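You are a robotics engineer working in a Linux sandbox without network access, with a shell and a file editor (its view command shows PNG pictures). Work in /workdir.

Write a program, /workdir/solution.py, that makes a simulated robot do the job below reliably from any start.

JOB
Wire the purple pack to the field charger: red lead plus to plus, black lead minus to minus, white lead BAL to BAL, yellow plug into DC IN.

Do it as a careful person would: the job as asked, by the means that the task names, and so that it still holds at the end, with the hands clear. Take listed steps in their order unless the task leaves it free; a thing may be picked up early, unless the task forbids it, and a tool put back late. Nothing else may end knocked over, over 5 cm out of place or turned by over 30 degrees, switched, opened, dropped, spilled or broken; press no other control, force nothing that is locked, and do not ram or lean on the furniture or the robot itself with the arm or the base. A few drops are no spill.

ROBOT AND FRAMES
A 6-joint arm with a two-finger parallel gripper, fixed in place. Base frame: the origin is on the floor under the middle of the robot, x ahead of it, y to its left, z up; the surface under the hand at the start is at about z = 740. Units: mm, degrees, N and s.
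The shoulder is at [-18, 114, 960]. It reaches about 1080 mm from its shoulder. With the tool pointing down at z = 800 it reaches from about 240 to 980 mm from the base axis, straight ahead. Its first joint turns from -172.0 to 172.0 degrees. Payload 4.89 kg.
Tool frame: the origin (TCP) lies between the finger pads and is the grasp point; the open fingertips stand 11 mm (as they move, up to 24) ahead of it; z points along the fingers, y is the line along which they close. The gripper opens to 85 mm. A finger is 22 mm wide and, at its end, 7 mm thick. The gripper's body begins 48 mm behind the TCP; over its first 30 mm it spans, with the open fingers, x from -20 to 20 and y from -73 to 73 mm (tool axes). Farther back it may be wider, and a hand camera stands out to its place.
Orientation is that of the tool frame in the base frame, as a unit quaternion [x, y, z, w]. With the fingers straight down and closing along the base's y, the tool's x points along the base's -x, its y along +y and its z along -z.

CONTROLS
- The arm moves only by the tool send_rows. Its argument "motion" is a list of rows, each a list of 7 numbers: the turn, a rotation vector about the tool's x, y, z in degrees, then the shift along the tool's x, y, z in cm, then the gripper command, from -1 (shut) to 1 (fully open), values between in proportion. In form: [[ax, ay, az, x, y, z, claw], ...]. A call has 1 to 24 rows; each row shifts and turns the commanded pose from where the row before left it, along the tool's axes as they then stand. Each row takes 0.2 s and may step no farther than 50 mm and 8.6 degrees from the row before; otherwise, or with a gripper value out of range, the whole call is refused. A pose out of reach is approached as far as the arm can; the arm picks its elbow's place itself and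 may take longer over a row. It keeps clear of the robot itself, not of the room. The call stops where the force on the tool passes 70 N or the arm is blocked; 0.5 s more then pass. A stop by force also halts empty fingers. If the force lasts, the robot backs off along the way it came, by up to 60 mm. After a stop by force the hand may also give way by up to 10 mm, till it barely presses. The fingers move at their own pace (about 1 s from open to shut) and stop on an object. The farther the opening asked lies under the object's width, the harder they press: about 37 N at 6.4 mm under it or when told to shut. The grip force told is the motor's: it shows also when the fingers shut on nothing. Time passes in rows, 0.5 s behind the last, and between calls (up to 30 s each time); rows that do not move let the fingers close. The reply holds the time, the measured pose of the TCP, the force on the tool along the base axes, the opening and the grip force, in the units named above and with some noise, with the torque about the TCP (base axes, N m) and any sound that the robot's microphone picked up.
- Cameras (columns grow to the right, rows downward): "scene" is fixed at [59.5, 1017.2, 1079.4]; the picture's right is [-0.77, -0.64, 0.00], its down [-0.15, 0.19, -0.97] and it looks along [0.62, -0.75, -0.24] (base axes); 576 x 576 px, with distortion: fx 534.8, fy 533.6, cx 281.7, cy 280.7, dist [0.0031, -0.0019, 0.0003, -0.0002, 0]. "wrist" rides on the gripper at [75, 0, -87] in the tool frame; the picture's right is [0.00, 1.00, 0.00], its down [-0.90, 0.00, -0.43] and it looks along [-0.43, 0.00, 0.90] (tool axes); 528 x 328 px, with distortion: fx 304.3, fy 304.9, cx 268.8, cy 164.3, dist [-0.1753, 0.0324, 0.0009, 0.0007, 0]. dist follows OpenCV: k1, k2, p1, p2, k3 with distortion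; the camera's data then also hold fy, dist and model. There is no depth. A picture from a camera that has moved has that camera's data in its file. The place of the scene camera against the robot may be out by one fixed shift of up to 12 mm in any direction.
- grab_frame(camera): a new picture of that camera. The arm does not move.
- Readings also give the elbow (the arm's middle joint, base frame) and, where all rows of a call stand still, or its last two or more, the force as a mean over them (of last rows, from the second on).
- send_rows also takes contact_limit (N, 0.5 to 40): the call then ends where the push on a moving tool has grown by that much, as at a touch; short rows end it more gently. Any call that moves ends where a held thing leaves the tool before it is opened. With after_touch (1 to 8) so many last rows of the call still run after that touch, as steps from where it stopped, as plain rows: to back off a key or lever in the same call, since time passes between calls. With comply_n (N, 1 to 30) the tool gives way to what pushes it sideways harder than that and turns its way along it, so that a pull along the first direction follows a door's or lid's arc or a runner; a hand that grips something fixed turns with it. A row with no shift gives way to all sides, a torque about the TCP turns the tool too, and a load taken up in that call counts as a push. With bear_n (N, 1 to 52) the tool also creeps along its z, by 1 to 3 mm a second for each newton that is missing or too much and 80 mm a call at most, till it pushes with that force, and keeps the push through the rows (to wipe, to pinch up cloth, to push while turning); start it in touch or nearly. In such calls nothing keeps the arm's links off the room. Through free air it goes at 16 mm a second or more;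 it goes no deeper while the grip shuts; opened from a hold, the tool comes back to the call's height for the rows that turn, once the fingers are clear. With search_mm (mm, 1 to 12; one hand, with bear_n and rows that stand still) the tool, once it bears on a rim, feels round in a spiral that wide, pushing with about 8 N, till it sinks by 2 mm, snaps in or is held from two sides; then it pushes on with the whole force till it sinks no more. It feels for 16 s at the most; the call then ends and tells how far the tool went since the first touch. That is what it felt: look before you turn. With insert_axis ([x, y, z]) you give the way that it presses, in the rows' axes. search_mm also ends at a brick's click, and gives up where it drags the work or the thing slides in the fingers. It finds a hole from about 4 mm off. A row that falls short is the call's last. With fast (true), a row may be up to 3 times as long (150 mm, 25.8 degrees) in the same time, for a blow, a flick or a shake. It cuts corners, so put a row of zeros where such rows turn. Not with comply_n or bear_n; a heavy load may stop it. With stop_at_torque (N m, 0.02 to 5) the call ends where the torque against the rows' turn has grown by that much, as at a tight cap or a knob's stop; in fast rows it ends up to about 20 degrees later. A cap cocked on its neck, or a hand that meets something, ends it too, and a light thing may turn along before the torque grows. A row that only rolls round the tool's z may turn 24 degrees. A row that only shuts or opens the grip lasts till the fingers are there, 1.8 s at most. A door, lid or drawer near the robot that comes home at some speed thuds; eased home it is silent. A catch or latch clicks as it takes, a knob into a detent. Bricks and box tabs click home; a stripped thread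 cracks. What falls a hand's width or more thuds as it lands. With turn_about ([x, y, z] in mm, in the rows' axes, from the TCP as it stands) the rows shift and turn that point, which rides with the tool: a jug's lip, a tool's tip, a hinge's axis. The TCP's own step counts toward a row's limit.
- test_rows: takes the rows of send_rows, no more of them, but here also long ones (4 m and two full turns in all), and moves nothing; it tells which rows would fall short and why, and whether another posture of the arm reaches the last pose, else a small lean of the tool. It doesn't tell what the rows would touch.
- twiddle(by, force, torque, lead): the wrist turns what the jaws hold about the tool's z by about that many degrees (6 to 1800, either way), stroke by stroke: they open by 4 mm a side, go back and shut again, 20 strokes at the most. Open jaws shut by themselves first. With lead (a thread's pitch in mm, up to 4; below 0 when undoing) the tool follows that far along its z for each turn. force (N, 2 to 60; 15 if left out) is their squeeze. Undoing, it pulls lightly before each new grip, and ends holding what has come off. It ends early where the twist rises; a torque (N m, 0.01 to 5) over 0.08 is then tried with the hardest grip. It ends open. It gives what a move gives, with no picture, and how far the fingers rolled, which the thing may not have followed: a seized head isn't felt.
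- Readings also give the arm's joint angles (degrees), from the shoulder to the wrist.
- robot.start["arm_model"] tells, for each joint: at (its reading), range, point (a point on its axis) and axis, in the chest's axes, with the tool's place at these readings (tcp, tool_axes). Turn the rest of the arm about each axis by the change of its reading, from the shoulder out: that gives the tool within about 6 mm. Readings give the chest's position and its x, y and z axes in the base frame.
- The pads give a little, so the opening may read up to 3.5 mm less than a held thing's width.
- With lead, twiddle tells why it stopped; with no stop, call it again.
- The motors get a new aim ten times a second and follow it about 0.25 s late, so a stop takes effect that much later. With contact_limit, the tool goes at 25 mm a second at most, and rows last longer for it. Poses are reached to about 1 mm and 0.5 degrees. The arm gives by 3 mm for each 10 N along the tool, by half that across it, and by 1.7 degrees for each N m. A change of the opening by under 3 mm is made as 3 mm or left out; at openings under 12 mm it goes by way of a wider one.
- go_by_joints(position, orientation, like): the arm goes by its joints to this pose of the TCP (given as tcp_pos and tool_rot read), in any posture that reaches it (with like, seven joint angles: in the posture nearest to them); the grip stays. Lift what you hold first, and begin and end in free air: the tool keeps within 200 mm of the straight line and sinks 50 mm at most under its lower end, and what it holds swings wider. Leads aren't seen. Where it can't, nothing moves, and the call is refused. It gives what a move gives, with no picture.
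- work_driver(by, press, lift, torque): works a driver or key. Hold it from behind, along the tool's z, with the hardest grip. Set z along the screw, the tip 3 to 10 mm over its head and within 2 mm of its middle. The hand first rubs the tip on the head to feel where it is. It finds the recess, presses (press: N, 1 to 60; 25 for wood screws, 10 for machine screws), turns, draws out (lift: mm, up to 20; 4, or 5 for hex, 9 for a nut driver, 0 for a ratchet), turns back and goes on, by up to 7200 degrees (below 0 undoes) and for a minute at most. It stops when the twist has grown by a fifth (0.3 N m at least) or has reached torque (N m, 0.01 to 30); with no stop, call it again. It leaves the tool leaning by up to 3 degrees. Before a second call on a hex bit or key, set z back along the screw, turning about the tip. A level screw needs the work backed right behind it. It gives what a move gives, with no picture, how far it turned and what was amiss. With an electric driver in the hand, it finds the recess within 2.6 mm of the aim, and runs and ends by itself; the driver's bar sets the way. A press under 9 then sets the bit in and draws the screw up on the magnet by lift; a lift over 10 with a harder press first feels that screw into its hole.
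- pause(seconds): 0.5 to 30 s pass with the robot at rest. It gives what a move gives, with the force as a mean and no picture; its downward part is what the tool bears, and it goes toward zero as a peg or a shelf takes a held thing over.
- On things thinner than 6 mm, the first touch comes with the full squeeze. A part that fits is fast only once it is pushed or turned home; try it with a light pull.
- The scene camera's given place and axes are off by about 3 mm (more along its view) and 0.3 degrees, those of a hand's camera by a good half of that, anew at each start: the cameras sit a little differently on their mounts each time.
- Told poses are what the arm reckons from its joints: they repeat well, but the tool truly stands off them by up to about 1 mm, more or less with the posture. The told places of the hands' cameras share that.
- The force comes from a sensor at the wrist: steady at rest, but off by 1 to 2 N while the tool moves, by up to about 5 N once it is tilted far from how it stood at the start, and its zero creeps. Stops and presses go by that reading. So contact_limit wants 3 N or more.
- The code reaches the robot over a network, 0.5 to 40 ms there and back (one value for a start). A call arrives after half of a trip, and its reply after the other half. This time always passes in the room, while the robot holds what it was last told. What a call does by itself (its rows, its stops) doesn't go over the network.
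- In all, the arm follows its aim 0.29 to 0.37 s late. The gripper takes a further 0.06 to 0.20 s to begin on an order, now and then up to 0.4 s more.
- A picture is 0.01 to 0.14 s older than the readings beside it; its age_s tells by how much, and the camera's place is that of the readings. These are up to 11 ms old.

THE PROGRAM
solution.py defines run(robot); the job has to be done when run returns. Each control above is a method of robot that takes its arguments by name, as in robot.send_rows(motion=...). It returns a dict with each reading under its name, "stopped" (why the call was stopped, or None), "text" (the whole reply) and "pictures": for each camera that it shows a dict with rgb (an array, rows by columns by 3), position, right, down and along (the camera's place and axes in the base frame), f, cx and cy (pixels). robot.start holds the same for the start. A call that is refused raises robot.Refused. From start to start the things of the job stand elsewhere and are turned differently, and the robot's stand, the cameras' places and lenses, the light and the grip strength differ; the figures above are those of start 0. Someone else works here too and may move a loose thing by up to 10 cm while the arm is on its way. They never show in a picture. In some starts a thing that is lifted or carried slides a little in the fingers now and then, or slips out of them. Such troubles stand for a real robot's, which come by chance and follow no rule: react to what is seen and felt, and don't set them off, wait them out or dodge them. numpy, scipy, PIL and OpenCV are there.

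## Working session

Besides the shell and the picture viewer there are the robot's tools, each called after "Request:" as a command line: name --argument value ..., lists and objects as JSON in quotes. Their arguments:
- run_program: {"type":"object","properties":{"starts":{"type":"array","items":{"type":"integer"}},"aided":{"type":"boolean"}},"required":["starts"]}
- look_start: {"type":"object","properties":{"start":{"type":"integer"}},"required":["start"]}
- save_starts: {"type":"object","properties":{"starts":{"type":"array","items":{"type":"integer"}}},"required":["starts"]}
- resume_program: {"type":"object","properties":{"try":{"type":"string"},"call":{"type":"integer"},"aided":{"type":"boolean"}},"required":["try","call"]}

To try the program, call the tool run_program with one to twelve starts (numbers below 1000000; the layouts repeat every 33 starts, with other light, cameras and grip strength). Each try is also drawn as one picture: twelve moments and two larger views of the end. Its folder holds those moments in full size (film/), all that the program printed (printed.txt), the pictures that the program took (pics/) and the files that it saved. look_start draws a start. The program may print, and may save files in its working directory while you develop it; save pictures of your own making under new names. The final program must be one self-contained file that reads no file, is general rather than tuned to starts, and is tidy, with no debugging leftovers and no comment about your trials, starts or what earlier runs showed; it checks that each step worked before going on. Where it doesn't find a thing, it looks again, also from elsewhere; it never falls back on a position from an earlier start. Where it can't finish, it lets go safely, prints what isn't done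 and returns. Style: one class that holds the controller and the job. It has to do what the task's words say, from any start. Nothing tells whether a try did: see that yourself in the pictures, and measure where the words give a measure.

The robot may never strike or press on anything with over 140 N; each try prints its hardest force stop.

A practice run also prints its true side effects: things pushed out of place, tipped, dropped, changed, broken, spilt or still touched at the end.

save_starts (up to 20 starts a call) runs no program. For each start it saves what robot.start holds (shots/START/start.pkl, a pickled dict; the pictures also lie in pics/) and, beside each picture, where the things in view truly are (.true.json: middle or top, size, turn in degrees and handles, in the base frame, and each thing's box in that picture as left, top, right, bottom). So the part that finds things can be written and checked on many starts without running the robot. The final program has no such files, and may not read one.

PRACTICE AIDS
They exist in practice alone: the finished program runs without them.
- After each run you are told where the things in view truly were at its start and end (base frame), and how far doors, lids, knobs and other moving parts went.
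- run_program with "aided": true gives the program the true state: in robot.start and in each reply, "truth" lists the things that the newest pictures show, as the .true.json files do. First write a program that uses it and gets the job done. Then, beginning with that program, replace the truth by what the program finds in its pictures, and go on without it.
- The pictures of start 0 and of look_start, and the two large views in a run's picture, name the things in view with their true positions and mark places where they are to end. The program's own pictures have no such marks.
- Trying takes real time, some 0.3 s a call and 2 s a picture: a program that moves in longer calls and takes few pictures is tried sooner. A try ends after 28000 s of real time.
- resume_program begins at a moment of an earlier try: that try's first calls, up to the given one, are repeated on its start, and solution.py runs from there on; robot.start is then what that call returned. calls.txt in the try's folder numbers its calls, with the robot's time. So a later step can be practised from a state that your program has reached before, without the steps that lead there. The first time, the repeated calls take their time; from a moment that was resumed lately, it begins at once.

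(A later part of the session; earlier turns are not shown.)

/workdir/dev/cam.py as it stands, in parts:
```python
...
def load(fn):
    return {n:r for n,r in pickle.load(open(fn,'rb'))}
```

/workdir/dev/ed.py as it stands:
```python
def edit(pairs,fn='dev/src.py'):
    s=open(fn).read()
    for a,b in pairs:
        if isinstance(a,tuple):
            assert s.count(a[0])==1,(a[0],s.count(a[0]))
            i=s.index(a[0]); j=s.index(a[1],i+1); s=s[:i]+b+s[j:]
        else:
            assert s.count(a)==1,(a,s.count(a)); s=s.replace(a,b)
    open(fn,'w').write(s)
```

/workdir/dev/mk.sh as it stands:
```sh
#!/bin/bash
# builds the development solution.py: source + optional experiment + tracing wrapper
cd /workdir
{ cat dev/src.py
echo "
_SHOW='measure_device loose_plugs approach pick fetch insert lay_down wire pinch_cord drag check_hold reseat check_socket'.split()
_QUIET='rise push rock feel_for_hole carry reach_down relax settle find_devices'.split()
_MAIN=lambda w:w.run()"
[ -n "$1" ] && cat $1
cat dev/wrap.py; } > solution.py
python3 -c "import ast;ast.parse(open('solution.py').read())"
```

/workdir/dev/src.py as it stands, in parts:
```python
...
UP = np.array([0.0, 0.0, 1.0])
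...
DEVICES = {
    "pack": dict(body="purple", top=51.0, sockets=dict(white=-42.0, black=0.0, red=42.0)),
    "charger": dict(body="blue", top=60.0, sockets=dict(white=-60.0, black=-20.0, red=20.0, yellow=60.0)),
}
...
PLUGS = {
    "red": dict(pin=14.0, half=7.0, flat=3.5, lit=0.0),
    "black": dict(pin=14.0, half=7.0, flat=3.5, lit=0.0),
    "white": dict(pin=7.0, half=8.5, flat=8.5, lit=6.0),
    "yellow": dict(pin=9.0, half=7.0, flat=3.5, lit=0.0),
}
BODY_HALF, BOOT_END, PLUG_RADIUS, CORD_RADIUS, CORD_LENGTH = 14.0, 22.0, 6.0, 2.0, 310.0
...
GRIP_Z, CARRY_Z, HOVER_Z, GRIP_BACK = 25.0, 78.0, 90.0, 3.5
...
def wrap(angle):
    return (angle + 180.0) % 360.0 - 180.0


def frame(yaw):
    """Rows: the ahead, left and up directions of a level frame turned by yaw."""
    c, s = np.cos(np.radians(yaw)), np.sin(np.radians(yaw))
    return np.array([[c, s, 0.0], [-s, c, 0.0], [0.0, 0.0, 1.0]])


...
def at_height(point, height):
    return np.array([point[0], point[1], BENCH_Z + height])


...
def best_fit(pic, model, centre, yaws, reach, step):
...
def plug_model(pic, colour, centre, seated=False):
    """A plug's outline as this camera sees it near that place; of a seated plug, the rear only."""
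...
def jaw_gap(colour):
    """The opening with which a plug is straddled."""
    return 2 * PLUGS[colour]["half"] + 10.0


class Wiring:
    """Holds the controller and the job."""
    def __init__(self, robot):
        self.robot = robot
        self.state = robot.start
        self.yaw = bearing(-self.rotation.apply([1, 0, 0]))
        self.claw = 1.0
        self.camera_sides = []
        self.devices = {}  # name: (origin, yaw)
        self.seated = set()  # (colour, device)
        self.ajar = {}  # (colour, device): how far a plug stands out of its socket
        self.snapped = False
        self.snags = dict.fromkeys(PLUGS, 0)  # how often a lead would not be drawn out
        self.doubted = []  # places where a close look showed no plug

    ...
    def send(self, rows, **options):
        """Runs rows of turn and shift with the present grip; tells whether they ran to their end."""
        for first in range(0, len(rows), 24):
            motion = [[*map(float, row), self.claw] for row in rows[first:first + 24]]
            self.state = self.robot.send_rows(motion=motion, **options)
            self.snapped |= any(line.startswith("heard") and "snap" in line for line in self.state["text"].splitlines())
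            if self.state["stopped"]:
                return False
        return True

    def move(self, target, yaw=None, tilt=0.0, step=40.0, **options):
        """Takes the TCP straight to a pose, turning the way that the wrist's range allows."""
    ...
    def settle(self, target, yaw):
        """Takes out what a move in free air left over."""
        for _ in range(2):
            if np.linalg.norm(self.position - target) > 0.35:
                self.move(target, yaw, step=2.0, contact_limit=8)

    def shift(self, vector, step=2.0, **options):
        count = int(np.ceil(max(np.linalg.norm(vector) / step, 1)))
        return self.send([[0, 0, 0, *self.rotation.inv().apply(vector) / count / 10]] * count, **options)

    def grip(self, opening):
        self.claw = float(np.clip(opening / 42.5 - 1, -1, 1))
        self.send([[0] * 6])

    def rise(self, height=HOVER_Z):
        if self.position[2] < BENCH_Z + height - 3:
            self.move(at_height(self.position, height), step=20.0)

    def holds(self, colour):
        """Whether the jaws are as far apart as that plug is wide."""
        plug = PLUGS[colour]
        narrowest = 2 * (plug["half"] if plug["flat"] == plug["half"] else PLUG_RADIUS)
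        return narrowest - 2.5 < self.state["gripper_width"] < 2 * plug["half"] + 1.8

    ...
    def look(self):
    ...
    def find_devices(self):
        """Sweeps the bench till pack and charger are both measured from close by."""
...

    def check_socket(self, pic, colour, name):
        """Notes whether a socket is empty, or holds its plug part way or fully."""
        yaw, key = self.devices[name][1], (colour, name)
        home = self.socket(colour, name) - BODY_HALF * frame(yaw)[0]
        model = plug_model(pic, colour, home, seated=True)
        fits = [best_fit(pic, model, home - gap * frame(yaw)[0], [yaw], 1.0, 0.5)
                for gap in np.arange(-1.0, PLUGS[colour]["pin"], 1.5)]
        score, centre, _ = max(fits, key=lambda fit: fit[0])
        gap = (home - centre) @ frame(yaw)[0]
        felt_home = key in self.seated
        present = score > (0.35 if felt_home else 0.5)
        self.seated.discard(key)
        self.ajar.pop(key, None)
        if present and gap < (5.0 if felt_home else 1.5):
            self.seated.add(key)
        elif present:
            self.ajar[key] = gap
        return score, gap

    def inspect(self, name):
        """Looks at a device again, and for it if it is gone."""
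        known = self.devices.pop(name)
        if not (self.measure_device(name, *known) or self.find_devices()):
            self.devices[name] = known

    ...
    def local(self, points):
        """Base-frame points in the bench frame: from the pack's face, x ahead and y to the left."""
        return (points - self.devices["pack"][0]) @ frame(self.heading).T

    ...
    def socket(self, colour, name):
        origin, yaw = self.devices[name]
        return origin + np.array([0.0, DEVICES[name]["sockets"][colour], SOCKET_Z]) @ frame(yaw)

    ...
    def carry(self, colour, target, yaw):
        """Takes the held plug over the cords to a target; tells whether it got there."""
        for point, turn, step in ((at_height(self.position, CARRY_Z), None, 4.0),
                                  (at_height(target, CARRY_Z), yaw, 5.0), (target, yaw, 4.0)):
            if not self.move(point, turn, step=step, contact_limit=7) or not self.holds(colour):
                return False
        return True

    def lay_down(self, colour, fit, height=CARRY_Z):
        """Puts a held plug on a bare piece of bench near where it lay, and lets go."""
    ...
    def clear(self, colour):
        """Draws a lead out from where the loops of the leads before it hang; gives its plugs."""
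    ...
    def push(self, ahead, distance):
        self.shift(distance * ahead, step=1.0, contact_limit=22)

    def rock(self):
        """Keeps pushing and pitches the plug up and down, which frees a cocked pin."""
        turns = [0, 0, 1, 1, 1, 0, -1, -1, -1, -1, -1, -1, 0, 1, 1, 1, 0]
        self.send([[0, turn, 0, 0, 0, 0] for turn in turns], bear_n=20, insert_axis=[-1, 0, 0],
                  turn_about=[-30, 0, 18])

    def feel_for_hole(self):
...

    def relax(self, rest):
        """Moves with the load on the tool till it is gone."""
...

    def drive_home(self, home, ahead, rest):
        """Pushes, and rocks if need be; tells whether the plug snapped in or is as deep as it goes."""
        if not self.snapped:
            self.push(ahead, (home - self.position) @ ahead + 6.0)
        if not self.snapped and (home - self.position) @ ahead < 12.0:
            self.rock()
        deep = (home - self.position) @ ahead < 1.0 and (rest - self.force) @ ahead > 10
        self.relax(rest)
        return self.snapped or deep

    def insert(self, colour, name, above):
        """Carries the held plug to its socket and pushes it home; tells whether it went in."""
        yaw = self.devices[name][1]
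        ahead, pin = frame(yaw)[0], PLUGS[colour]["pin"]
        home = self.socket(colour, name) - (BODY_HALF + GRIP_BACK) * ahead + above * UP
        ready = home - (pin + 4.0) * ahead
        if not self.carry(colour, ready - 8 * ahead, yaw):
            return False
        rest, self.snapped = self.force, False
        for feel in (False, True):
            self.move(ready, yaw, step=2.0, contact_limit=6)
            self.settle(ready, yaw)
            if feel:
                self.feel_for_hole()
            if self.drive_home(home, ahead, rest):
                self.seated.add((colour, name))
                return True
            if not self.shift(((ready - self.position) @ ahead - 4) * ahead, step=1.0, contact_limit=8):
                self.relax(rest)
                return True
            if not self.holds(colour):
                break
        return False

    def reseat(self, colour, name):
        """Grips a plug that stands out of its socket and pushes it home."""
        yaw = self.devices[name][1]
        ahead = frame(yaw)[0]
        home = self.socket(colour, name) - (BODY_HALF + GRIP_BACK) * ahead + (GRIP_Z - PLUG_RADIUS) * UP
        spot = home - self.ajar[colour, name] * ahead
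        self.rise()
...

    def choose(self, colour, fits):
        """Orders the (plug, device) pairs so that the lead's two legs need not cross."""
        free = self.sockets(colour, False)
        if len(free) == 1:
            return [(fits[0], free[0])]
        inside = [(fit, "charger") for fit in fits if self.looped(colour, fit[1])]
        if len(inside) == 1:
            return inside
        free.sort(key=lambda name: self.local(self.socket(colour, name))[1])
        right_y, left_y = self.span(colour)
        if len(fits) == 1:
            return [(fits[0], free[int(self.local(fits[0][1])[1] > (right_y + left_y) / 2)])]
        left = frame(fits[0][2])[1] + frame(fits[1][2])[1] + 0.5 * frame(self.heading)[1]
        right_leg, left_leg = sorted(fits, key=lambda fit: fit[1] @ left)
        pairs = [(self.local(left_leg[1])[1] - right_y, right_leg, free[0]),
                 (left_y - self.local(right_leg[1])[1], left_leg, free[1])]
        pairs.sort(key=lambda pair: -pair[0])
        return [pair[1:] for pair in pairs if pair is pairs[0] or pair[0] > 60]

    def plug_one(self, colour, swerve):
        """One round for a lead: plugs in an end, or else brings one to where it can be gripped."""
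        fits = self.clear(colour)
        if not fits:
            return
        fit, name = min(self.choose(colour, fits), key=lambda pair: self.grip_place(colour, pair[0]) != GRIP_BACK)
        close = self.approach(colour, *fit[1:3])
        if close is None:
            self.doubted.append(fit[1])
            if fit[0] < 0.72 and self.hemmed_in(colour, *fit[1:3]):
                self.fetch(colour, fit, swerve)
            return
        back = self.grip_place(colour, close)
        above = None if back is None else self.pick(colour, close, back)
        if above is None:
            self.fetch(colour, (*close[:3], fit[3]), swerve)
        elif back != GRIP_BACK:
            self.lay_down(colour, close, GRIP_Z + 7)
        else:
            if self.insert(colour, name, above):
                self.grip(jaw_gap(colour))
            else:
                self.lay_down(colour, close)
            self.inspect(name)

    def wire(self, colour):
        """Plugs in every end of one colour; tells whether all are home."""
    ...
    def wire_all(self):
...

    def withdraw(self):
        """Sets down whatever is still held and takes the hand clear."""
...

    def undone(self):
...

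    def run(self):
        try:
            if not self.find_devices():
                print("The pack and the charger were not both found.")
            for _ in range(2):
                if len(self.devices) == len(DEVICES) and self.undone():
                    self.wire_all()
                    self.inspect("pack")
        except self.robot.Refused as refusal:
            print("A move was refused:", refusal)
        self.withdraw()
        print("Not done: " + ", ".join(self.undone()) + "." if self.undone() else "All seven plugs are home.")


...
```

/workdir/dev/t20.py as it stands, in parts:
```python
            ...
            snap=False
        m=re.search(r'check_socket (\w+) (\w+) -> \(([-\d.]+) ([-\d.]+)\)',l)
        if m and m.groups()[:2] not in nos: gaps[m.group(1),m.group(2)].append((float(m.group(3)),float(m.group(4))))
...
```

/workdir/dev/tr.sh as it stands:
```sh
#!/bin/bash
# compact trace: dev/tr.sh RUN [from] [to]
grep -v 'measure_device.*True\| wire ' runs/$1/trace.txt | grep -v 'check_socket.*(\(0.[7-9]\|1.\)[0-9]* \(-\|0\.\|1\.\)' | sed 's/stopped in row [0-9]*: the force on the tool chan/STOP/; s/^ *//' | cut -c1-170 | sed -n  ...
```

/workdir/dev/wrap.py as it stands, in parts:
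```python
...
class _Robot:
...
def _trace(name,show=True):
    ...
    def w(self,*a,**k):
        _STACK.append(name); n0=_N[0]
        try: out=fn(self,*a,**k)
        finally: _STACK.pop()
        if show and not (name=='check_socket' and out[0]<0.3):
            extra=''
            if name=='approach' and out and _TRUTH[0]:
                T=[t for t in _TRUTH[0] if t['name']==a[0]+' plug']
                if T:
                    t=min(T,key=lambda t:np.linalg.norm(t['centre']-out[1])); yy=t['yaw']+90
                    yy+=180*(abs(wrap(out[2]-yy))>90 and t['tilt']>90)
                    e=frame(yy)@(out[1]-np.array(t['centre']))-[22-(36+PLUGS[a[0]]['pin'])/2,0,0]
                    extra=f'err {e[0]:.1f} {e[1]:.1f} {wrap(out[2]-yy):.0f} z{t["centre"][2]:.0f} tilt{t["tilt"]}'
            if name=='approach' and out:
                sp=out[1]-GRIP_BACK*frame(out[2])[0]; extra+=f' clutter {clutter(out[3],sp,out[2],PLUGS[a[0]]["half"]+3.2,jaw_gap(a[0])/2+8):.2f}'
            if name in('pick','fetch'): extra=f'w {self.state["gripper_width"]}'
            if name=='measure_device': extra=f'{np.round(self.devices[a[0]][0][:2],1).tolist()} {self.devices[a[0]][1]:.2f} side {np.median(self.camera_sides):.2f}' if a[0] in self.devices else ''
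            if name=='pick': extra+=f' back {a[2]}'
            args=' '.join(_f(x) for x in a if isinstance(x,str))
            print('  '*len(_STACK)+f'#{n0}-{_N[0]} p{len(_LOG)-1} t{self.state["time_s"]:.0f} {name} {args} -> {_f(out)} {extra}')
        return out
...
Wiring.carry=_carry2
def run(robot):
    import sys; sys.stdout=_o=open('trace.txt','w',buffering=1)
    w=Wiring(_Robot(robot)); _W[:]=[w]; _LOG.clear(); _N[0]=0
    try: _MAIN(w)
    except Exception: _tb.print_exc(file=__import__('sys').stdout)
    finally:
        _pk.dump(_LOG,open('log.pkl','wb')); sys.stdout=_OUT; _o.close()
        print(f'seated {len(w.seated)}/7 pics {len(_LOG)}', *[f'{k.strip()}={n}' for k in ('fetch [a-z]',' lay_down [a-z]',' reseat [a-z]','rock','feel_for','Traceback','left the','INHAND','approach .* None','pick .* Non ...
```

View /workdir/dev/m.png

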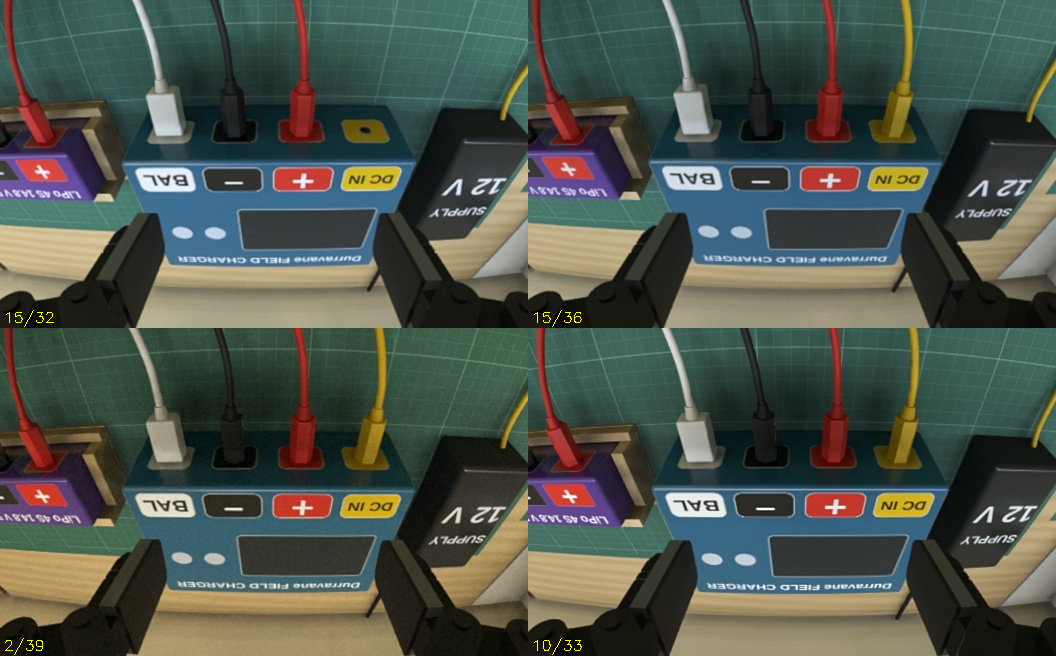

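```bash
cd /workdir && cp dev/src.py dev/src_v2.py && python3 - <<'E'
import sys; sys.path.insert(0,'dev')
from ed import edit
edit([
(('    def check_socket(self','    def inspect(self'),'''    def socket_fit(self, pic, colour, name):
        """How well a plug shows in its socket, and about how far it stands out."""
        yaw = self.devices[name][1]
        home = self.socket(colour, name) - BODY_HALF * frame(yaw)[0]
        model = plug_model(pic, colour, home, seated=True)
        fits = [best_fit(pic, model, home - gap * frame(yaw)[0], [yaw], 1.0, 0.5)
                for gap in np.arange(-1.0, PLUGS[colour]["pin"], 1.5)]
        score, centre, _ = max(fits, key=lambda fit: fit[0])
        return score, (home - centre) @ frame(yaw)[0]

    def check_socket(self, pic, colour, name):
        """A plug is seated if it snapped in and still shows there; any other in the socket is ajar."""
        key = (colour, name)
        score, gap = self.socket_fit(pic, colour, name)
        self.ajar.pop(key, None)
        if score < 0.35 or gap > 6.5:
            self.seated.discard(key)
        if score > 0.5 and key not in self.seated:
            self.ajar[key] = max(gap, 0.0)

'''),
(('    def drive_home(self','    def choose(self'),'''    def drive_home(self, home, ahead, rest):
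        """Pushes, and rocks if need be; tells whether the plug snapped in."""
        if not self.snapped:
            self.push(ahead, (home - self.position) @ ahead + 6.0)
        if not self.snapped and (home - self.position) @ ahead < 12.0:
            self.rock()
        self.relax(rest)
        return self.snapped

    def way_in(self, colour, name, above):
        """For a plug held that far under the TCP: the way in, and the TCP's place before and after."""
        ahead = frame(self.devices[name][1])[0]
        home = self.socket(colour, name) - (BODY_HALF + GRIP_BACK) * ahead + above * UP
        return ahead, home - (PLUGS[colour]["pin"] + 4.0) * ahead, home

    def draw_out(self, ready, ahead, rest, limit):
        """Pulls the held plug straight out of its socket; tells whether it came."""
        came = self.shift(((ready - self.position) @ ahead - 4) * ahead, step=1.0, contact_limit=limit)
        if not came:
            self.relax(rest)
        return came

    def insert(self, colour, name, above):
        """Pushes the plug that is held before its socket in; tells whether it stays there."""
        yaw = self.devices[name][1]
        ahead, ready, home = self.way_in(colour, name, above)
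        rest, self.snapped = self.force, False
        for feel in (False, True):
            self.move(ready, yaw, step=2.0, contact_limit=6)
            self.settle(ready, yaw)
            if feel:
                self.feel_for_hole()
            if self.drive_home(home, ahead, rest):
                self.seated.add((colour, name))
                return True
            if not self.draw_out(ready, ahead, rest, 8):
                return True
            if not self.holds(colour):
                break
        return False

    def reseat(self, colour, name):
        """Takes a fresh grip on a plug that is ajar and pushes it home, or else puts it in anew."""
        yaw, above = self.devices[name][1], GRIP_Z - PLUG_RADIUS
        ahead, ready, home = self.way_in(colour, name, above)
        spot = home - self.ajar[colour, name] * ahead
        self.rise()
        self.claw = jaw_gap(colour) / 42.5 - 1
        self.move(at_height(spot, HOVER_Z), yaw)
        self.send([[0] * 6] * 2)
        bench = (1.0, at_height(ready - 60 * ahead, PLUG_RADIUS), yaw, self.look())
        if self.move(spot, yaw, step=2.0, contact_limit=4):
            rest, self.snapped = self.force, False
            self.grip(0.0)
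            if self.holds(colour):
                if self.drive_home(home, ahead, rest):
                    self.seated.add((colour, name))
                elif self.draw_out(ready, ahead, rest, 25) and not self.insert(colour, name, above):
                    self.lay_down(colour, bench)
            self.grip(jaw_gap(colour))
        self.inspect(name)

'''),
('''            if self.insert(colour, name, above):
                self.grip(jaw_gap(colour))
''','''            ahead, ready, _ = self.way_in(colour, name, above)
            if self.carry(colour, ready - 8 * ahead, self.devices[name][1]) and self.insert(colour, name, above):
                self.grip(jaw_gap(colour))
'''),
])
s=open('dev/wrap.py').read()
s=s.replace("name=='check_socket' and out[0]<0.3","name=='socket_fit' and out[0]<0.3")
open('dev/wrap.py','w').write(s)
s=open('dev/mk.sh').read().replace('reseat check_socket','reseat socket_fit draw_out'); open('dev/mk.sh','w').write(s)
s=open('dev/tr.sh').read().replace('check_socket','socket_fit'); open('dev/tr.sh','w').write(s)
s=open('dev/t20.py').read().replace("r'check_socket (","r'(?:check_socket|socket_fit) ("); open('dev/t20.py','w').write(s)
E
cat > dev/x1.py <<'E'
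def _MAIN(w):
    w.find_devices(); print(w.ajar,w.seated)
    w.seated.add(('red','charger')); w.ajar.clear()
    w.wire('red')
    w.seated.discard(('red','charger')); w.inspect('charger'); w.wire('red')
    w.withdraw()
E
dev/mk.sh dev/x1.py; sed -n 50,60p runs/017_start64/calls.txt | cut -c1-120
```

```text
50 83.6 s send_rows
51 84.7 s send_rows
52 86.1 s send_rows
53 89.3 s send_rows
54 90.1 s send_rows
55 90.1 s grab_frame
56 94.4 s send_rows
57 95.4 s send_rows
58 95.4 s grab_frame
59 97.0 s send_rows
60 98.8 s send_rows
```

Request:
resume_program --try "017_start64" --call 55 --aided true

```text
start 64: the program ran to its end; ended at 220 s after 83 calls; force stops 0; side effects: none; picture: runs/018_start64/film.png
truly, at the start (base frame, mm): white lead middle [534.0, 438.0, 742.0]; white plug middle [633.0, 483.0, 746.0], turned -94.0 degrees; white plug middle [625.0, 379.0, 746.0], turned -94.0 degrees; red lead middle [522.0, 306.0, 744.0]; red plug middle [638.0, 344.0, 746.0], turned -94.0 degrees; red plug middle [600.0, 224.0, 746.0], turned -108.0 degrees; black lead middle [566.0, 206.0, 742.0]; black plug middle [644.0, 286.0, 746.0], turned -75.0 degrees; black plug middle [676.0, 181.0, 746.0], turned -73.0 degrees; yellow supply lead middle [615.0, 712.0, 743.0]; yellow plug middle [652.0, 685.0, 746.0], turned -91.0 degrees
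truly, at the end (base frame, mm): white lead middle [535.0, 437.0, 742.0]; white plug middle [633.0, 483.0, 746.0], turned -94.0 degrees; white plug middle [627.0, 379.0, 746.0], turned -93.0 degrees; red lead middle [646.0, 453.0, 757.0]; red plug middle [738.0, 540.0, 772.0], turned -90.0 degrees; red plug middle [739.0, 366.0, 772.0], turned -90.0 degrees; black lead middle [567.0, 208.0, 742.0]; black plug middle [643.0, 299.0, 746.0], turned -68.0 degrees; black plug middle [676.0, 181.0, 746.0], turned -73.0 degrees; yellow supply lead middle [615.0, 712.0, 743.0]; yellow plug middle [652.0, 685.0, 746.0], turned -91.0 degrees; purple hard-case pack middle [772.0, 324.0, 767.0], turned -90.0 degrees; grey scrap tray middle [653.0, 845.0, 751.0], turned -90.0 degrees
seated 2/7 pics 12 reseat [a-z]=2 rock=2 INHAND=1
```

```bash
cd /workdir && cut -c1-190 runs/018_start64/trace.txt | sed 's/stopped in row [0-9]*: the force on the tool chan/STOP/'
```

```text
  #4-7 p1 t99 measure_device pack -> True [746.6, 323.5] 1.04 side 0.30
    #10-10 p2 t103 socket_fit red charger -> (0.97 -1.00) 
  #7-10 p2 t103 measure_device charger -> True [745.6, 519.6] 0.47 side 0.30
{('red', 'charger'): 0.0} set()
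  #10-13 p3 t107 loose_plugs red -> ((1.13 <-125,-67,6> -84.9)) 
  #13-16 p4 t112 approach red -> (1.22 <-123,-65,6> -84.1) err 0.7 -1.1 1 z748 tilt82 clutter 0.00
  #16-20 p4 t119 pick red -> 18.8 w 13.6 back 3.5
  INHAND True red [-0.8 -0.   2. ] 82 w 13.6
      #29 push [-22.3, 42.6, 51.7] F [-1, 1, 1] w 13.3 STOP
      #30 rock [-15.1, 42.6, 49.2] F [-13, 2, -1] w 12.4 
      #34 draw_out [-16.6, 42.4, 48.9] F [2, 1, -2] w 12.4 STOPg
    #33-37 p5 t150 draw_out  -> False 
  #25-37 p5 t150 insert red pack -> True 
    #42-42 p6 t155 socket_fit red pack -> (0.82 1.00) 
  #38-42 p6 t155 measure_device pack -> True [745.7, 323.2] 0.66 side 0.30
      #48 push [-15.0, 42.7, 50.1] F [-11, 3, 3] w 12.4  heard: snap
      #56-56 p8 t174 socket_fit red pack -> (0.78 -1.00) 
    #52-56 p8 t174 measure_device pack -> True [746.0, 322.9] -0.21 side 0.30
  #42-56 p8 t174 reseat red pack -> None 
#10-56 p8 t174 wire red -> True 
  #59-59 p9 t178 socket_fit red charger -> (0.96 0.00) 
#56-59 p9 t178 measure_device charger -> True [746.4, 519.7] -0.16 side 0.30
      #65 push [-17.4, 217.1, 52.1] F [-19, -4, 4] w 13.6 
      #66 rock [-17.1, 217.1, 51.3] F [-19, -2, 4] w 13.6 
      #70 draw_out [-39.3, 216.7, 52.5] F [0, 0, 0] w 13.6  heard: pop
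    #69-70 p10 t202 draw_out  -> True 
        #74 push [-17.1, 216.9, 51.4] F [-17, -1, 3] w 13.6  heard: snap
    #70-77 p10 t212 insert red charger -> True 
      #82-82 p11 t217 socket_fit red charger -> (0.95 0.00) 
    #78-82 p11 t217 measure_device charger -> True [746.3, 519.6] 0.54 side 0.30
  #59-82 p11 t217 reseat red charger -> None 
#59-82 p11 t217 wire red -> True 
```

```bash
cd /workdir && cat > dev/t21.py <<'E'
import glob,pickle,numpy as np,sys
for f in sorted(glob.glob(sys.argv[1]+'/log.pkl')):
    L=pickle.load(open(f,'rb')); last={}
    out=[]
    for i,(n,r) in enumerate(L):
        T=r.get('truth') or []
        for t in T:
            if 'plug' in t['name'] or 'servo' in t['name']: continue
            c=np.array(t['centre']); k=t['name']
            if k in last and np.linalg.norm(c-last[k][1])>12:
                # handled in between?
                tags=[L[j][0] for j in range(last[k][0],i+1)]
                if 'lead' not in k or not any(('pre' in x or 'pinch' in x or 'approach' in x) for x in tags[:-1]):
                    out.append(f'{k} p{last[k][0]}->{i} {np.round(c-last[k][1]).tolist()}')
            last[k]=(i,c)
    print(f[5:-8],out)
E
python3 dev/t21.py 'runs/01[5-7]*' | cut -c1-200 | grep -v '\[\]$'; grep -l "approach.*None" runs/01[5-7]*/trace.txt; cat > dev/t22.py <<'E'
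import glob,re,sys,numpy as np
for f in sorted(glob.glob(sys.argv[1]+'/trace.txt')):
    L=open(f).read().split('\n')
    for i,l in enumerate(L):
        m=re.search(r'#(\d+)-(\d+) .* approach',l)
        if m and int(m.group(2))-int(m.group(1))>4: print(f[5:-10],L[i-1].strip()[:110],'|',l.strip()[:90])
E
python3 dev/t22.py 'runs/01[5-7]*'
```

```text
015_start10 ['red lead p5->6 [19.0, -3.0, 1.0]', 'red lead p11->12 [12.0, -4.0, -1.0]', 'black lead p16->17 [11.0, 4.0, -4.0]', 'black lead p20->21 [12.0, -4.0, 1.0]', 'white lead p24->25 [12.0, -1.0,
015_start14 ['red lead p5->6 [14.0, 0.0, 1.0]', 'red lead p9->10 [12.0, -4.0, 0.0]', 'black lead p18->19 [18.0, 2.0, 0.0]', 'black lead p22->23 [12.0, -5.0, 1.0]', 'white lead p26->27 [12.0, -2.0, 0.0
015_start15 ['red lead p5->6 [17.0, 3.0, 1.0]', 'red lead p9->10 [13.0, -5.0, -1.0]', 'black lead p19->20 [12.0, 2.0, 1.0]', 'black lead p23->24 [11.0, -5.0, 0.0]', 'white lead p27->28 [12.0, -2.0, 0.
015_start2 ['red lead p5->6 [16.0, 1.0, 1.0]', 'white lead p9->10 [20.0, -5.0, 0.0]', 'red lead p9->10 [13.0, -1.0, 0.0]', 'black lead p16->17 [12.0, 4.0, 0.0]', 'black lead p20->21 [13.0, -5.0, -2.0]
015_start20 ['red lead p5->6 [14.0, 4.0, 1.0]', 'red lead p9->10 [12.0, -5.0, 0.0]', 'black lead p18->19 [13.0, 3.0, 1.0]', 'white lead p26->27 [12.0, -2.0, 0.0]']
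015_start25 ['red lead p5->6 [15.0, 0.0, 0.0]', 'red lead p15->16 [14.0, -5.0, 1.0]', 'black lead p24->25 [12.0, 4.0, 1.0]', 'black lead p28->29 [12.0, -4.0, 0.0]']
```

```bash
cd /workdir && cat > dev/t23.py <<'E'
import glob,pickle,numpy as np,sys
for f in sorted(glob.glob(sys.argv[1]+'/log.pkl')):
    L=pickle.load(open(f,'rb')); first={}
    for i,(n,r) in enumerate(L):
        for t in r.get('truth') or []:
            if 'lead' in t['name'] or 'pack' in t['name']: first.setdefault(t['name'].split()[0],(i,np.round(t['centre'][:2]).astype(int).tolist()))
    print(f[5:-8],' '.join(f'{k}{v[1]}@{v[0]}' for k,v in sorted(first.items())))
E
python3 dev/t23.py 'runs/017*'
```

```text
017_start41 black[533, 180]@0 purple[721, 325]@0 red[502, 360]@0 white[445, 553]@0 yellow[563, 688]@0
017_start52 black[573, 248]@0 purple[772, 325]@0 red[583, 311]@0 white[542, 559]@0 yellow[616, 711]@0
017_start54 black[558, 191]@0 purple[771, 325]@0 red[572, 407]@0 white[477, 393]@0 yellow[606, 706]@0
017_start55 black[548, 361]@0 purple[722, 325]@0 red[492, 367]@0 white[435, 453]@0 yellow[567, 704]@0
017_start56 black[520, 331]@0 purple[772, 275]@0 red[565, 371]@0 white[549, 531]@0 yellow[631, 630]@0
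017_start57 black[646, 142]@0 purple[822, 225]@0 red[592, 277]@0 white[619, 463]@0 yellow[662, 601]@0
017_start59 black[611, -170]@0 purple[822, -75]@1 red[555, -57]@0 white[581, 100]@0 yellow[659, 307]@0
017_start60 black[514, 296]@0 purple[771, 275]@0 red[596, 357]@0 white[537, 551]@0 yellow[616, 657]@0
017_start61 black[585, 298]@0 purple[771, 225]@0 red[539, 254]@0 white[490, 380]@0 yellow[621, 595]@0
017_start62 black[521, 249]@0 purple[722, 325]@0 red[486, 362]@0 white[542, 542]@0 yellow[573, 695]@0
017_start63 black[482, 260]@0 purple[722, 325]@0 red[529, 374]@0 white[514, 415]@0 yellow[557, 689]@0
017_start64 black[566, 206]@0 purple[772, 325]@0 red[522, 306]@0 white[534, 438]@0 yellow[615, 712]@0
```

```bash
cd /workdir && python3 - <<'E'
import sys; sys.path.insert(0,'dev')
from ed import edit
edit([
('        self.snapped = False\n        self.snags','        self.heard = set()  # a plug goes home with a "snap" and comes loose with a "pop"\n        self.snags'),
('''            self.snapped |= any(line.startswith("heard") and "snap" in line for line in self.state["text"].splitlines())
''','''            for line in self.state["text"].splitlines():
                if line.startswith("heard"):
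                    self.heard |= {sound for sound in ("snap", "pop") if sound in line}
'''),
('''        if not self.snapped:
            self.push(''','''        if "snap" not in self.heard:
            self.push('''),
('        if not self.snapped and (home','        if "snap" not in self.heard and (home'),
('        return self.snapped\n','        return "snap" in self.heard\n'),
('''        came = self.shift(((ready - self.position) @ ahead - 4) * ahead, step=1.0, contact_limit=limit)
''','''        before = set(self.heard)
        came = self.shift(((ready - self.position) @ ahead - 4) * ahead, step=1.0, contact_limit=limit)
        self.heard = before
'''),
('''        rest, self.snapped = self.force, False
        for feel''','''        rest = self.force
        self.heard.discard("snap")
        for feel'''),
('''            rest, self.snapped = self.force, False
            self.grip(0.0)''','''            rest = self.force
            self.heard.discard("snap")
            self.grip(0.0)'''),
(('    def run(self):','def run(robot)'),'''    def review(self):
        """Looks at both devices again. After an unwanted pop, no plug is trusted to be home."""
        if "pop" in self.heard:
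            self.heard.clear()
            self.seated.clear()
        for name in reversed(DEVICES):
            self.inspect(name)

    def run(self):
        try:
            if not self.find_devices():
                print("The pack and the charger were not both found.")
            for _ in range(2):
                if len(self.devices) == len(DEVICES) and self.undone():
                    self.wire_all()
                    self.review()
        except self.robot.Refused as refusal:
            print("A move was refused:", refusal)
        self.withdraw()
        print("Not done: " + ", ".join(self.undone()) + "." if self.undone() else "All seven plugs are home.")


'''),
])
E
cat > dev/xdrop.py <<'E'
_c0=Wiring.carry
_DR={}
def _dropcarry(self,colour,target,yaw):
    rng=_DR.setdefault(id(self),np.random.default_rng(int(abs(self.robot.start['pictures']['wrist']['rgb'].astype(int).sum()))))
    n=self.__dict__.setdefault('_nd',{}); 
    if n.get(colour,0)<1 and rng.random()<0.55:
        n[colour]=n.get(colour,0)+1
        f=rng.uniform(0,1.05)
        self.move(at_height(self.position, CARRY_Z), None, step=4.0, contact_limit=7)
        f=min(f,1); p=self.position+f*(at_height(target,CARRY_Z)-self.position)
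        self.move(p,self.yaw+f*wrap(yaw-self.yaw),step=5.0,contact_limit=7)
        self.grip(30.0); self.send([[0]*6]*3); self.grip(0.0)
        print('  DROP',colour,round(f,2),np.round(self.local(self.position)),self.state['gripper_width'])
        return False
    return _c0(self,colour,target,yaw)
Wiring.carry=_dropcarry
E
sed -i "s/'left the',/'left the','DROP','Not done',/" dev/wrap.py; dev/mk.sh dev/xdrop.py
```

```text
(no output)
```

Request:
run_program --starts '[65,67,69,71,73,75]' --aided true

```text
start 65: the program ran to its end; ended at 595 s after 379 calls; force stops 0; side effects: none; picture: runs/019_start65/film.png
truly, at the start (base frame, mm): white lead middle [571.0, 93.0, 742.0]; white plug middle [678.0, 76.0, 746.0], turned -128.0 degrees; white plug middle [615.0, -6.0, 746.0], turned -128.0 degrees; red lead middle [633.0, -112.0, 742.0]; red plug middle [729.0, -55.0, 746.0], turned -87.0 degrees; red plug middle [735.0, -159.0, 746.0], turned -87.0 degrees; black lead middle [584.0, -121.0, 744.0]; black plug middle [693.0, -124.0, 746.0], turned -119.0 degrees; black plug middle [653.0, -209.0, 746.0], turned -115.0 degrees; yellow supply lead middle [668.0, 183.0, 743.0]; yellow plug middle [711.0, 130.0, 746.0], turned -84.0 degrees; purple hard-case pack middle [822.0, -175.0, 767.0], turned -90.0 degrees; orange receiver middle [608.0, -500.0, 748.0], turned -170.0 degrees; green receiver battery middle [708.0, -500.0, 755.0], turned -6.0 degrees; yellow battery keeper middle [503.0, -505.0, 744.0], turned -96.0 degrees
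truly, at the end (base frame, mm): white lead middle [697.0, -129.0, 759.0]; white plug middle [785.0, -40.0, 772.0], turned -90.0 degrees; white plug middle [785.0, -217.0, 772.0], turned -90.0 degrees; red lead middle [696.0, -47.0, 756.0]; red plug middle [788.0, 40.0, 772.0], turned -90.0 degrees; red plug middle [789.0, -133.0, 772.0], turned -90.0 degrees; black lead middle [696.0, -88.0, 757.0]; black plug middle [788.0, 0.0, 772.0], turned -90.0 degrees; black plug middle [789.0, -175.0, 772.0], turned -90.0 degrees; yellow supply lead middle [700.0, 145.0, 750.0]; yellow plug middle [785.0, 80.0, 772.0], turned -90.0 degrees; purple hard-case pack middle [822.0, -175.0, 767.0], turned -90.0 degrees; green receiver battery middle [708.0, -500.0, 755.0], turned -6.0 degrees
seated 7/7 pics 72 fetch [a-z]=11 lay_down [a-z]=3 DROP=3 INHAND=3 fetch .* False=7

start 67: the program ran to its end; ended at 529 s after 321 calls; force stops 0; side effects: none; picture: runs/019_start67/film.png
truly, at the start (base frame, mm): white lead middle [477.0, 560.0, 742.0]; white plug middle [582.0, 590.0, 746.0], turned -102.0 degrees; white plug middle [559.0, 488.0, 746.0], turned -102.0 degrees; red lead middle [487.0, 441.0, 742.0]; red plug middle [598.0, 423.0, 746.0], turned -127.0 degrees; red plug middle [536.0, 339.0, 746.0], turned -127.0 degrees; black lead middle [554.0, 197.0, 742.0]; black plug middle [622.0, 286.0, 746.0], turned -65.0 degrees; black plug middle [666.0, 192.0, 746.0], turned -65.0 degrees; yellow supply lead middle [560.0, 702.0, 743.0]; yellow plug middle [589.0, 666.0, 746.0], turned -84.0 degrees; green receiver battery middle [608.0, 0.0, 755.0], turned -6.0 degrees; orange receiver middle [508.0, 0.0, 748.0], turned -170.0 degrees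; black servo middle [558.0, -90.0, 762.0], turned 84.0 degrees; black servo middle [628.0, -90.0, 762.0], turned -95.0 degrees; black servo middle [488.0, -90.0, 762.0], turned -82.0 degrees
truly, at the end (base frame, mm): white lead middle [597.0, 370.0, 759.0]; white plug middle [684.0, 460.0, 772.0], turned -90.0 degrees; white plug middle [685.0, 282.0, 772.0], turned -90.0 degrees; red lead middle [596.0, 454.0, 756.0]; red plug middle [688.0, 540.0, 772.0], turned -89.0 degrees; red plug middle [689.0, 367.0, 772.0], turned -90.0 degrees; black lead middle [596.0, 412.0, 757.0]; black plug middle [688.0, 500.0, 772.0], turned -90.0 degrees; black plug middle [689.0, 325.0, 772.0], turned -91.0 degrees; yellow supply lead middle [600.0, 639.0, 750.0]; yellow plug middle [685.0, 580.0, 772.0], turned -90.0 degrees; purple hard-case pack middle [722.0, 325.0, 767.0], turned -90.0 degrees; green receiver battery middle [608.0, 0.0, 755.0], turned -6.0 degrees; orange receiver middle [508.0, 0.0, 748.0], turned -170.0 degrees
seated 7/7 pics 55 fetch [a-z]=4 lay_down [a-z]=3 DROP=3 INHAND=3 fetch .* False=1

start 69: the program ran to its end; ended at 579 s after 350 calls; force stops 0; side effects: none; picture: runs/019_start69/film.png
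truly, at the start (base frame, mm): white lead middle [510.0, 520.0, 743.0]; white plug middle [570.0, 611.0, 746.0], turned -62.0 degrees; white plug middle [617.0, 522.0, 747.0], turned -59.0 degrees; red lead middle [556.0, 459.0, 744.0]; red plug middle [667.0, 446.0, 746.0], turned -124.0 degrees; red plug middle [609.0, 360.0, 746.0], turned -124.0 degrees; black lead middle [609.0, 245.0, 742.0]; black plug middle [697.0, 314.0, 746.0], turned -80.0 degrees; black plug middle [715.0, 212.0, 746.0], turned -80.0 degrees; yellow supply lead middle [608.0, 704.0, 743.0]; yellow plug middle [633.0, 659.0, 746.0], turned -93.0 degrees; black servo middle [538.0, -90.0, 762.0], turned -82.0 degrees; black servo middle [608.0, -90.0, 762.0], turned 84.0 degrees; orange receiver middle [558.0, 0.0, 748.0], turned -170.0 degrees; green receiver battery middle [658.0, 0.0, 755.0], turned -6.0 degrees; black servo middle [678.0, -90.0, 762.0], turned -95.0 degrees
truly, at the end (base frame, mm): white lead middle [645.0, 371.0, 759.0]; white plug middle [733.0, 460.0, 772.0], turned -90.0 degrees; white plug middle [735.0, 283.0, 772.0], turned -90.0 degrees; red lead middle [646.0, 453.0, 756.0]; red plug middle [738.0, 540.0, 772.0], turned -89.0 degrees; red plug middle [739.0, 367.0, 772.0], turned -90.0 degrees; black lead middle [646.0, 413.0, 757.0]; black plug middle [738.0, 500.0, 772.0], turned -90.0 degrees; black plug middle [739.0, 325.0, 772.0], turned -90.0 degrees; yellow supply lead middle [650.0, 636.0, 750.0]; yellow plug middle [735.0, 580.0, 772.0], turned -90.0 degrees; purple hard-case pack middle [772.0, 325.0, 767.0], turned -90.0 degrees; green receiver battery middle [658.0, 0.0, 755.0], turned -6.0 degrees; orange receiver middle [558.0, 0.0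, 748.0], turned -170.0 degrees
seated 7/7 pics 59 fetch [a-z]=5 lay_down [a-z]=4 DROP=4 INHAND=4 fetch .* False=1

start 71: the program ran to its end; ended at 721 s after 447 calls; force stops 0; side effects: none; picture: runs/019_start71/film.png
truly, at the start (base frame, mm): white lead middle [524.0, 460.0, 742.0]; white plug middle [626.0, 499.0, 746.0], turned -97.0 degrees; white plug middle [612.0, 396.0, 746.0], turned -97.0 degrees; red lead middle [481.0, 356.0, 744.0]; red plug middle [561.0, 436.0, 746.0], turned -70.0 degrees; red plug middle [588.0, 346.0, 746.0], turned -67.0 degrees; black lead middle [522.0, 247.0, 742.0]; black plug middle [626.0, 289.0, 746.0], turned -95.0 degrees; black plug middle [616.0, 185.0, 746.0], turned -95.0 degrees; yellow supply lead middle [576.0, 710.0, 743.0]; yellow plug middle [630.0, 696.0, 746.0], turned -89.0 degrees
truly, at the end (base frame, mm): white lead middle [598.0, 375.0, 759.0]; white plug middle [685.0, 460.0, 772.0], turned -90.0 degrees; white plug middle [685.0, 284.0, 772.0], turned -90.0 degrees; red lead middle [596.0, 454.0, 756.0]; red plug middle [688.0, 540.0, 772.0], turned -90.0 degrees; red plug middle [689.0, 367.0, 772.0], turned -90.0 degrees; black lead middle [599.0, 407.0, 758.0]; black plug middle [688.0, 500.0, 772.0], turned -90.0 degrees; black plug middle [689.0, 325.0, 772.0], turned -90.0 degrees; yellow supply lead middle [600.0, 631.0, 749.0]; yellow plug middle [685.0, 580.0, 772.0], turned -90.0 degrees; purple hard-case pack middle [722.0, 325.0, 767.0], turned -90.0 degrees; green receiver battery middle [608.0, 0.0, 755.0], turned -6.0 degrees; orange receiver middle [508.0, 0.0, 748.0], turned -170.0 degrees
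seated 7/7 pics 74 fetch [a-z]=9 lay_down [a-z]=5 rock=1 DROP=4 INHAND=9 pick .* None=1

start 73: the program ran to its end; ended at 552 s after 331 calls; force stops 0; side effects: none; picture: runs/019_start73/film.png
truly, at the start (base frame, mm): white lead middle [542.0, 518.0, 742.0]; white plug middle [617.0, 597.0, 746.0], turned -72.0 degrees; white plug middle [649.0, 498.0, 746.0], turned -72.0 degrees; red lead middle [561.0, 333.0, 744.0]; red plug middle [672.0, 348.0, 746.0], turned -110.0 degrees; red plug middle [637.0, 250.0, 746.0], turned -109.0 degrees; black lead middle [582.0, 266.0, 742.0]; black plug middle [690.0, 296.0, 746.0], turned -102.0 degrees; black plug middle [668.0, 194.0, 746.0], turned -102.0 degrees; yellow supply lead middle [613.0, 702.0, 743.0]; yellow plug middle [649.0, 668.0, 746.0], turned -89.0 degrees; purple hard-case pack middle [771.0, 325.0, 767.0], turned -90.0 degrees
truly, at the end (base frame, mm): white lead middle [646.0, 371.0, 759.0]; white plug middle [734.0, 460.0, 772.0], turned -90.0 degrees; white plug middle [735.0, 283.0, 772.0], turned -90.0 degrees; red lead middle [646.0, 454.0, 756.0]; red plug middle [738.0, 540.0, 772.0], turned -90.0 degrees; red plug middle [739.0, 367.0, 772.0], turned -90.0 degrees; black lead middle [646.0, 413.0, 757.0]; black plug middle [738.0, 500.0, 772.0], turned -90.0 degrees; black plug middle [739.0, 325.0, 772.0], turned -90.0 degrees; yellow supply lead middle [650.0, 635.0, 750.0]; yellow plug middle [735.0, 580.0, 772.0], turned -90.0 degrees; purple hard-case pack middle [772.0, 325.0, 767.0], turned -90.0 degrees; green receiver battery middle [658.0, 0.0, 755.0], turned -6.0 degrees; orange receiver middle [558.0, 0.0, 748.0], turned -170.0 degrees
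seated 7/7 pics 54 fetch [a-z]=4 lay_down [a-z]=3 DROP=2 INHAND=6

start 75: the program ran to its end; ended at 516 s after 323 calls; force stops 0; side effects: none; picture: runs/019_start75/film.png
truly, at the start (base frame, mm): white lead middle [505.0, 497.0, 742.0]; white plug middle [611.0, 523.0, 746.0], turned -105.0 degrees; white plug middle [584.0, 422.0, 746.0], turned -105.0 degrees; red lead middle [513.0, 288.0, 742.0]; red plug middle [596.0, 364.0, 746.0], turned -75.0 degrees; red plug middle [623.0, 263.0, 746.0], turned -75.0 degrees; black lead middle [630.0, 153.0, 742.0]; black plug middle [704.0, 236.0, 746.0], turned -69.0 degrees; black plug middle [741.0, 139.0, 746.0], turned -69.0 degrees; yellow supply lead middle [618.0, 717.0, 743.0]; yellow plug middle [658.0, 692.0, 746.0], turned -94.0 degrees; orange receiver middle [558.0, 0.0, 748.0], turned -170.0 degrees; green receiver battery middle [658.0, 0.0, 755.0], turned -6.0 degrees; yellow battery keeper middle [453.0, -5.0, 744.0], turned -96.0 degrees; black servo middle [538.0, -90.0, 762.0], turned -82.0 degrees; black servo middle [608.0, -90.0, 762.0], turned 84.0 degrees
truly, at the end (base frame, mm): white lead middle [646.0, 373.0, 759.0]; white plug middle [734.0, 460.0, 772.0], turned -90.0 degrees; white plug middle [735.0, 284.0, 772.0], turned -90.0 degrees; red lead middle [646.0, 454.0, 756.0]; red plug middle [738.0, 540.0, 772.0], turned -90.0 degrees; red plug middle [739.0, 367.0, 772.0], turned -90.0 degrees; black lead middle [646.0, 413.0, 757.0]; black plug middle [738.0, 500.0, 772.0], turned -90.0 degrees; black plug middle [739.0, 326.0, 772.0], turned -90.0 degrees; yellow supply lead middle [650.0, 631.0, 750.0]; yellow plug middle [735.0, 580.0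, 772.0], turned -90.0 degrees; purple hard-case pack middle [772.0, 325.0, 767.0], turned -90.0 degrees; green receiver battery middle [658.0, 0.0, 755.0], turned -6.0 degrees; orange receiver middle [558.0, 0.0, 748.0], turned -170.0 degrees
seated 7/7 pics 55 fetch [a-z]=4 lay_down [a-z]=2 DROP=2 INHAND=2
```

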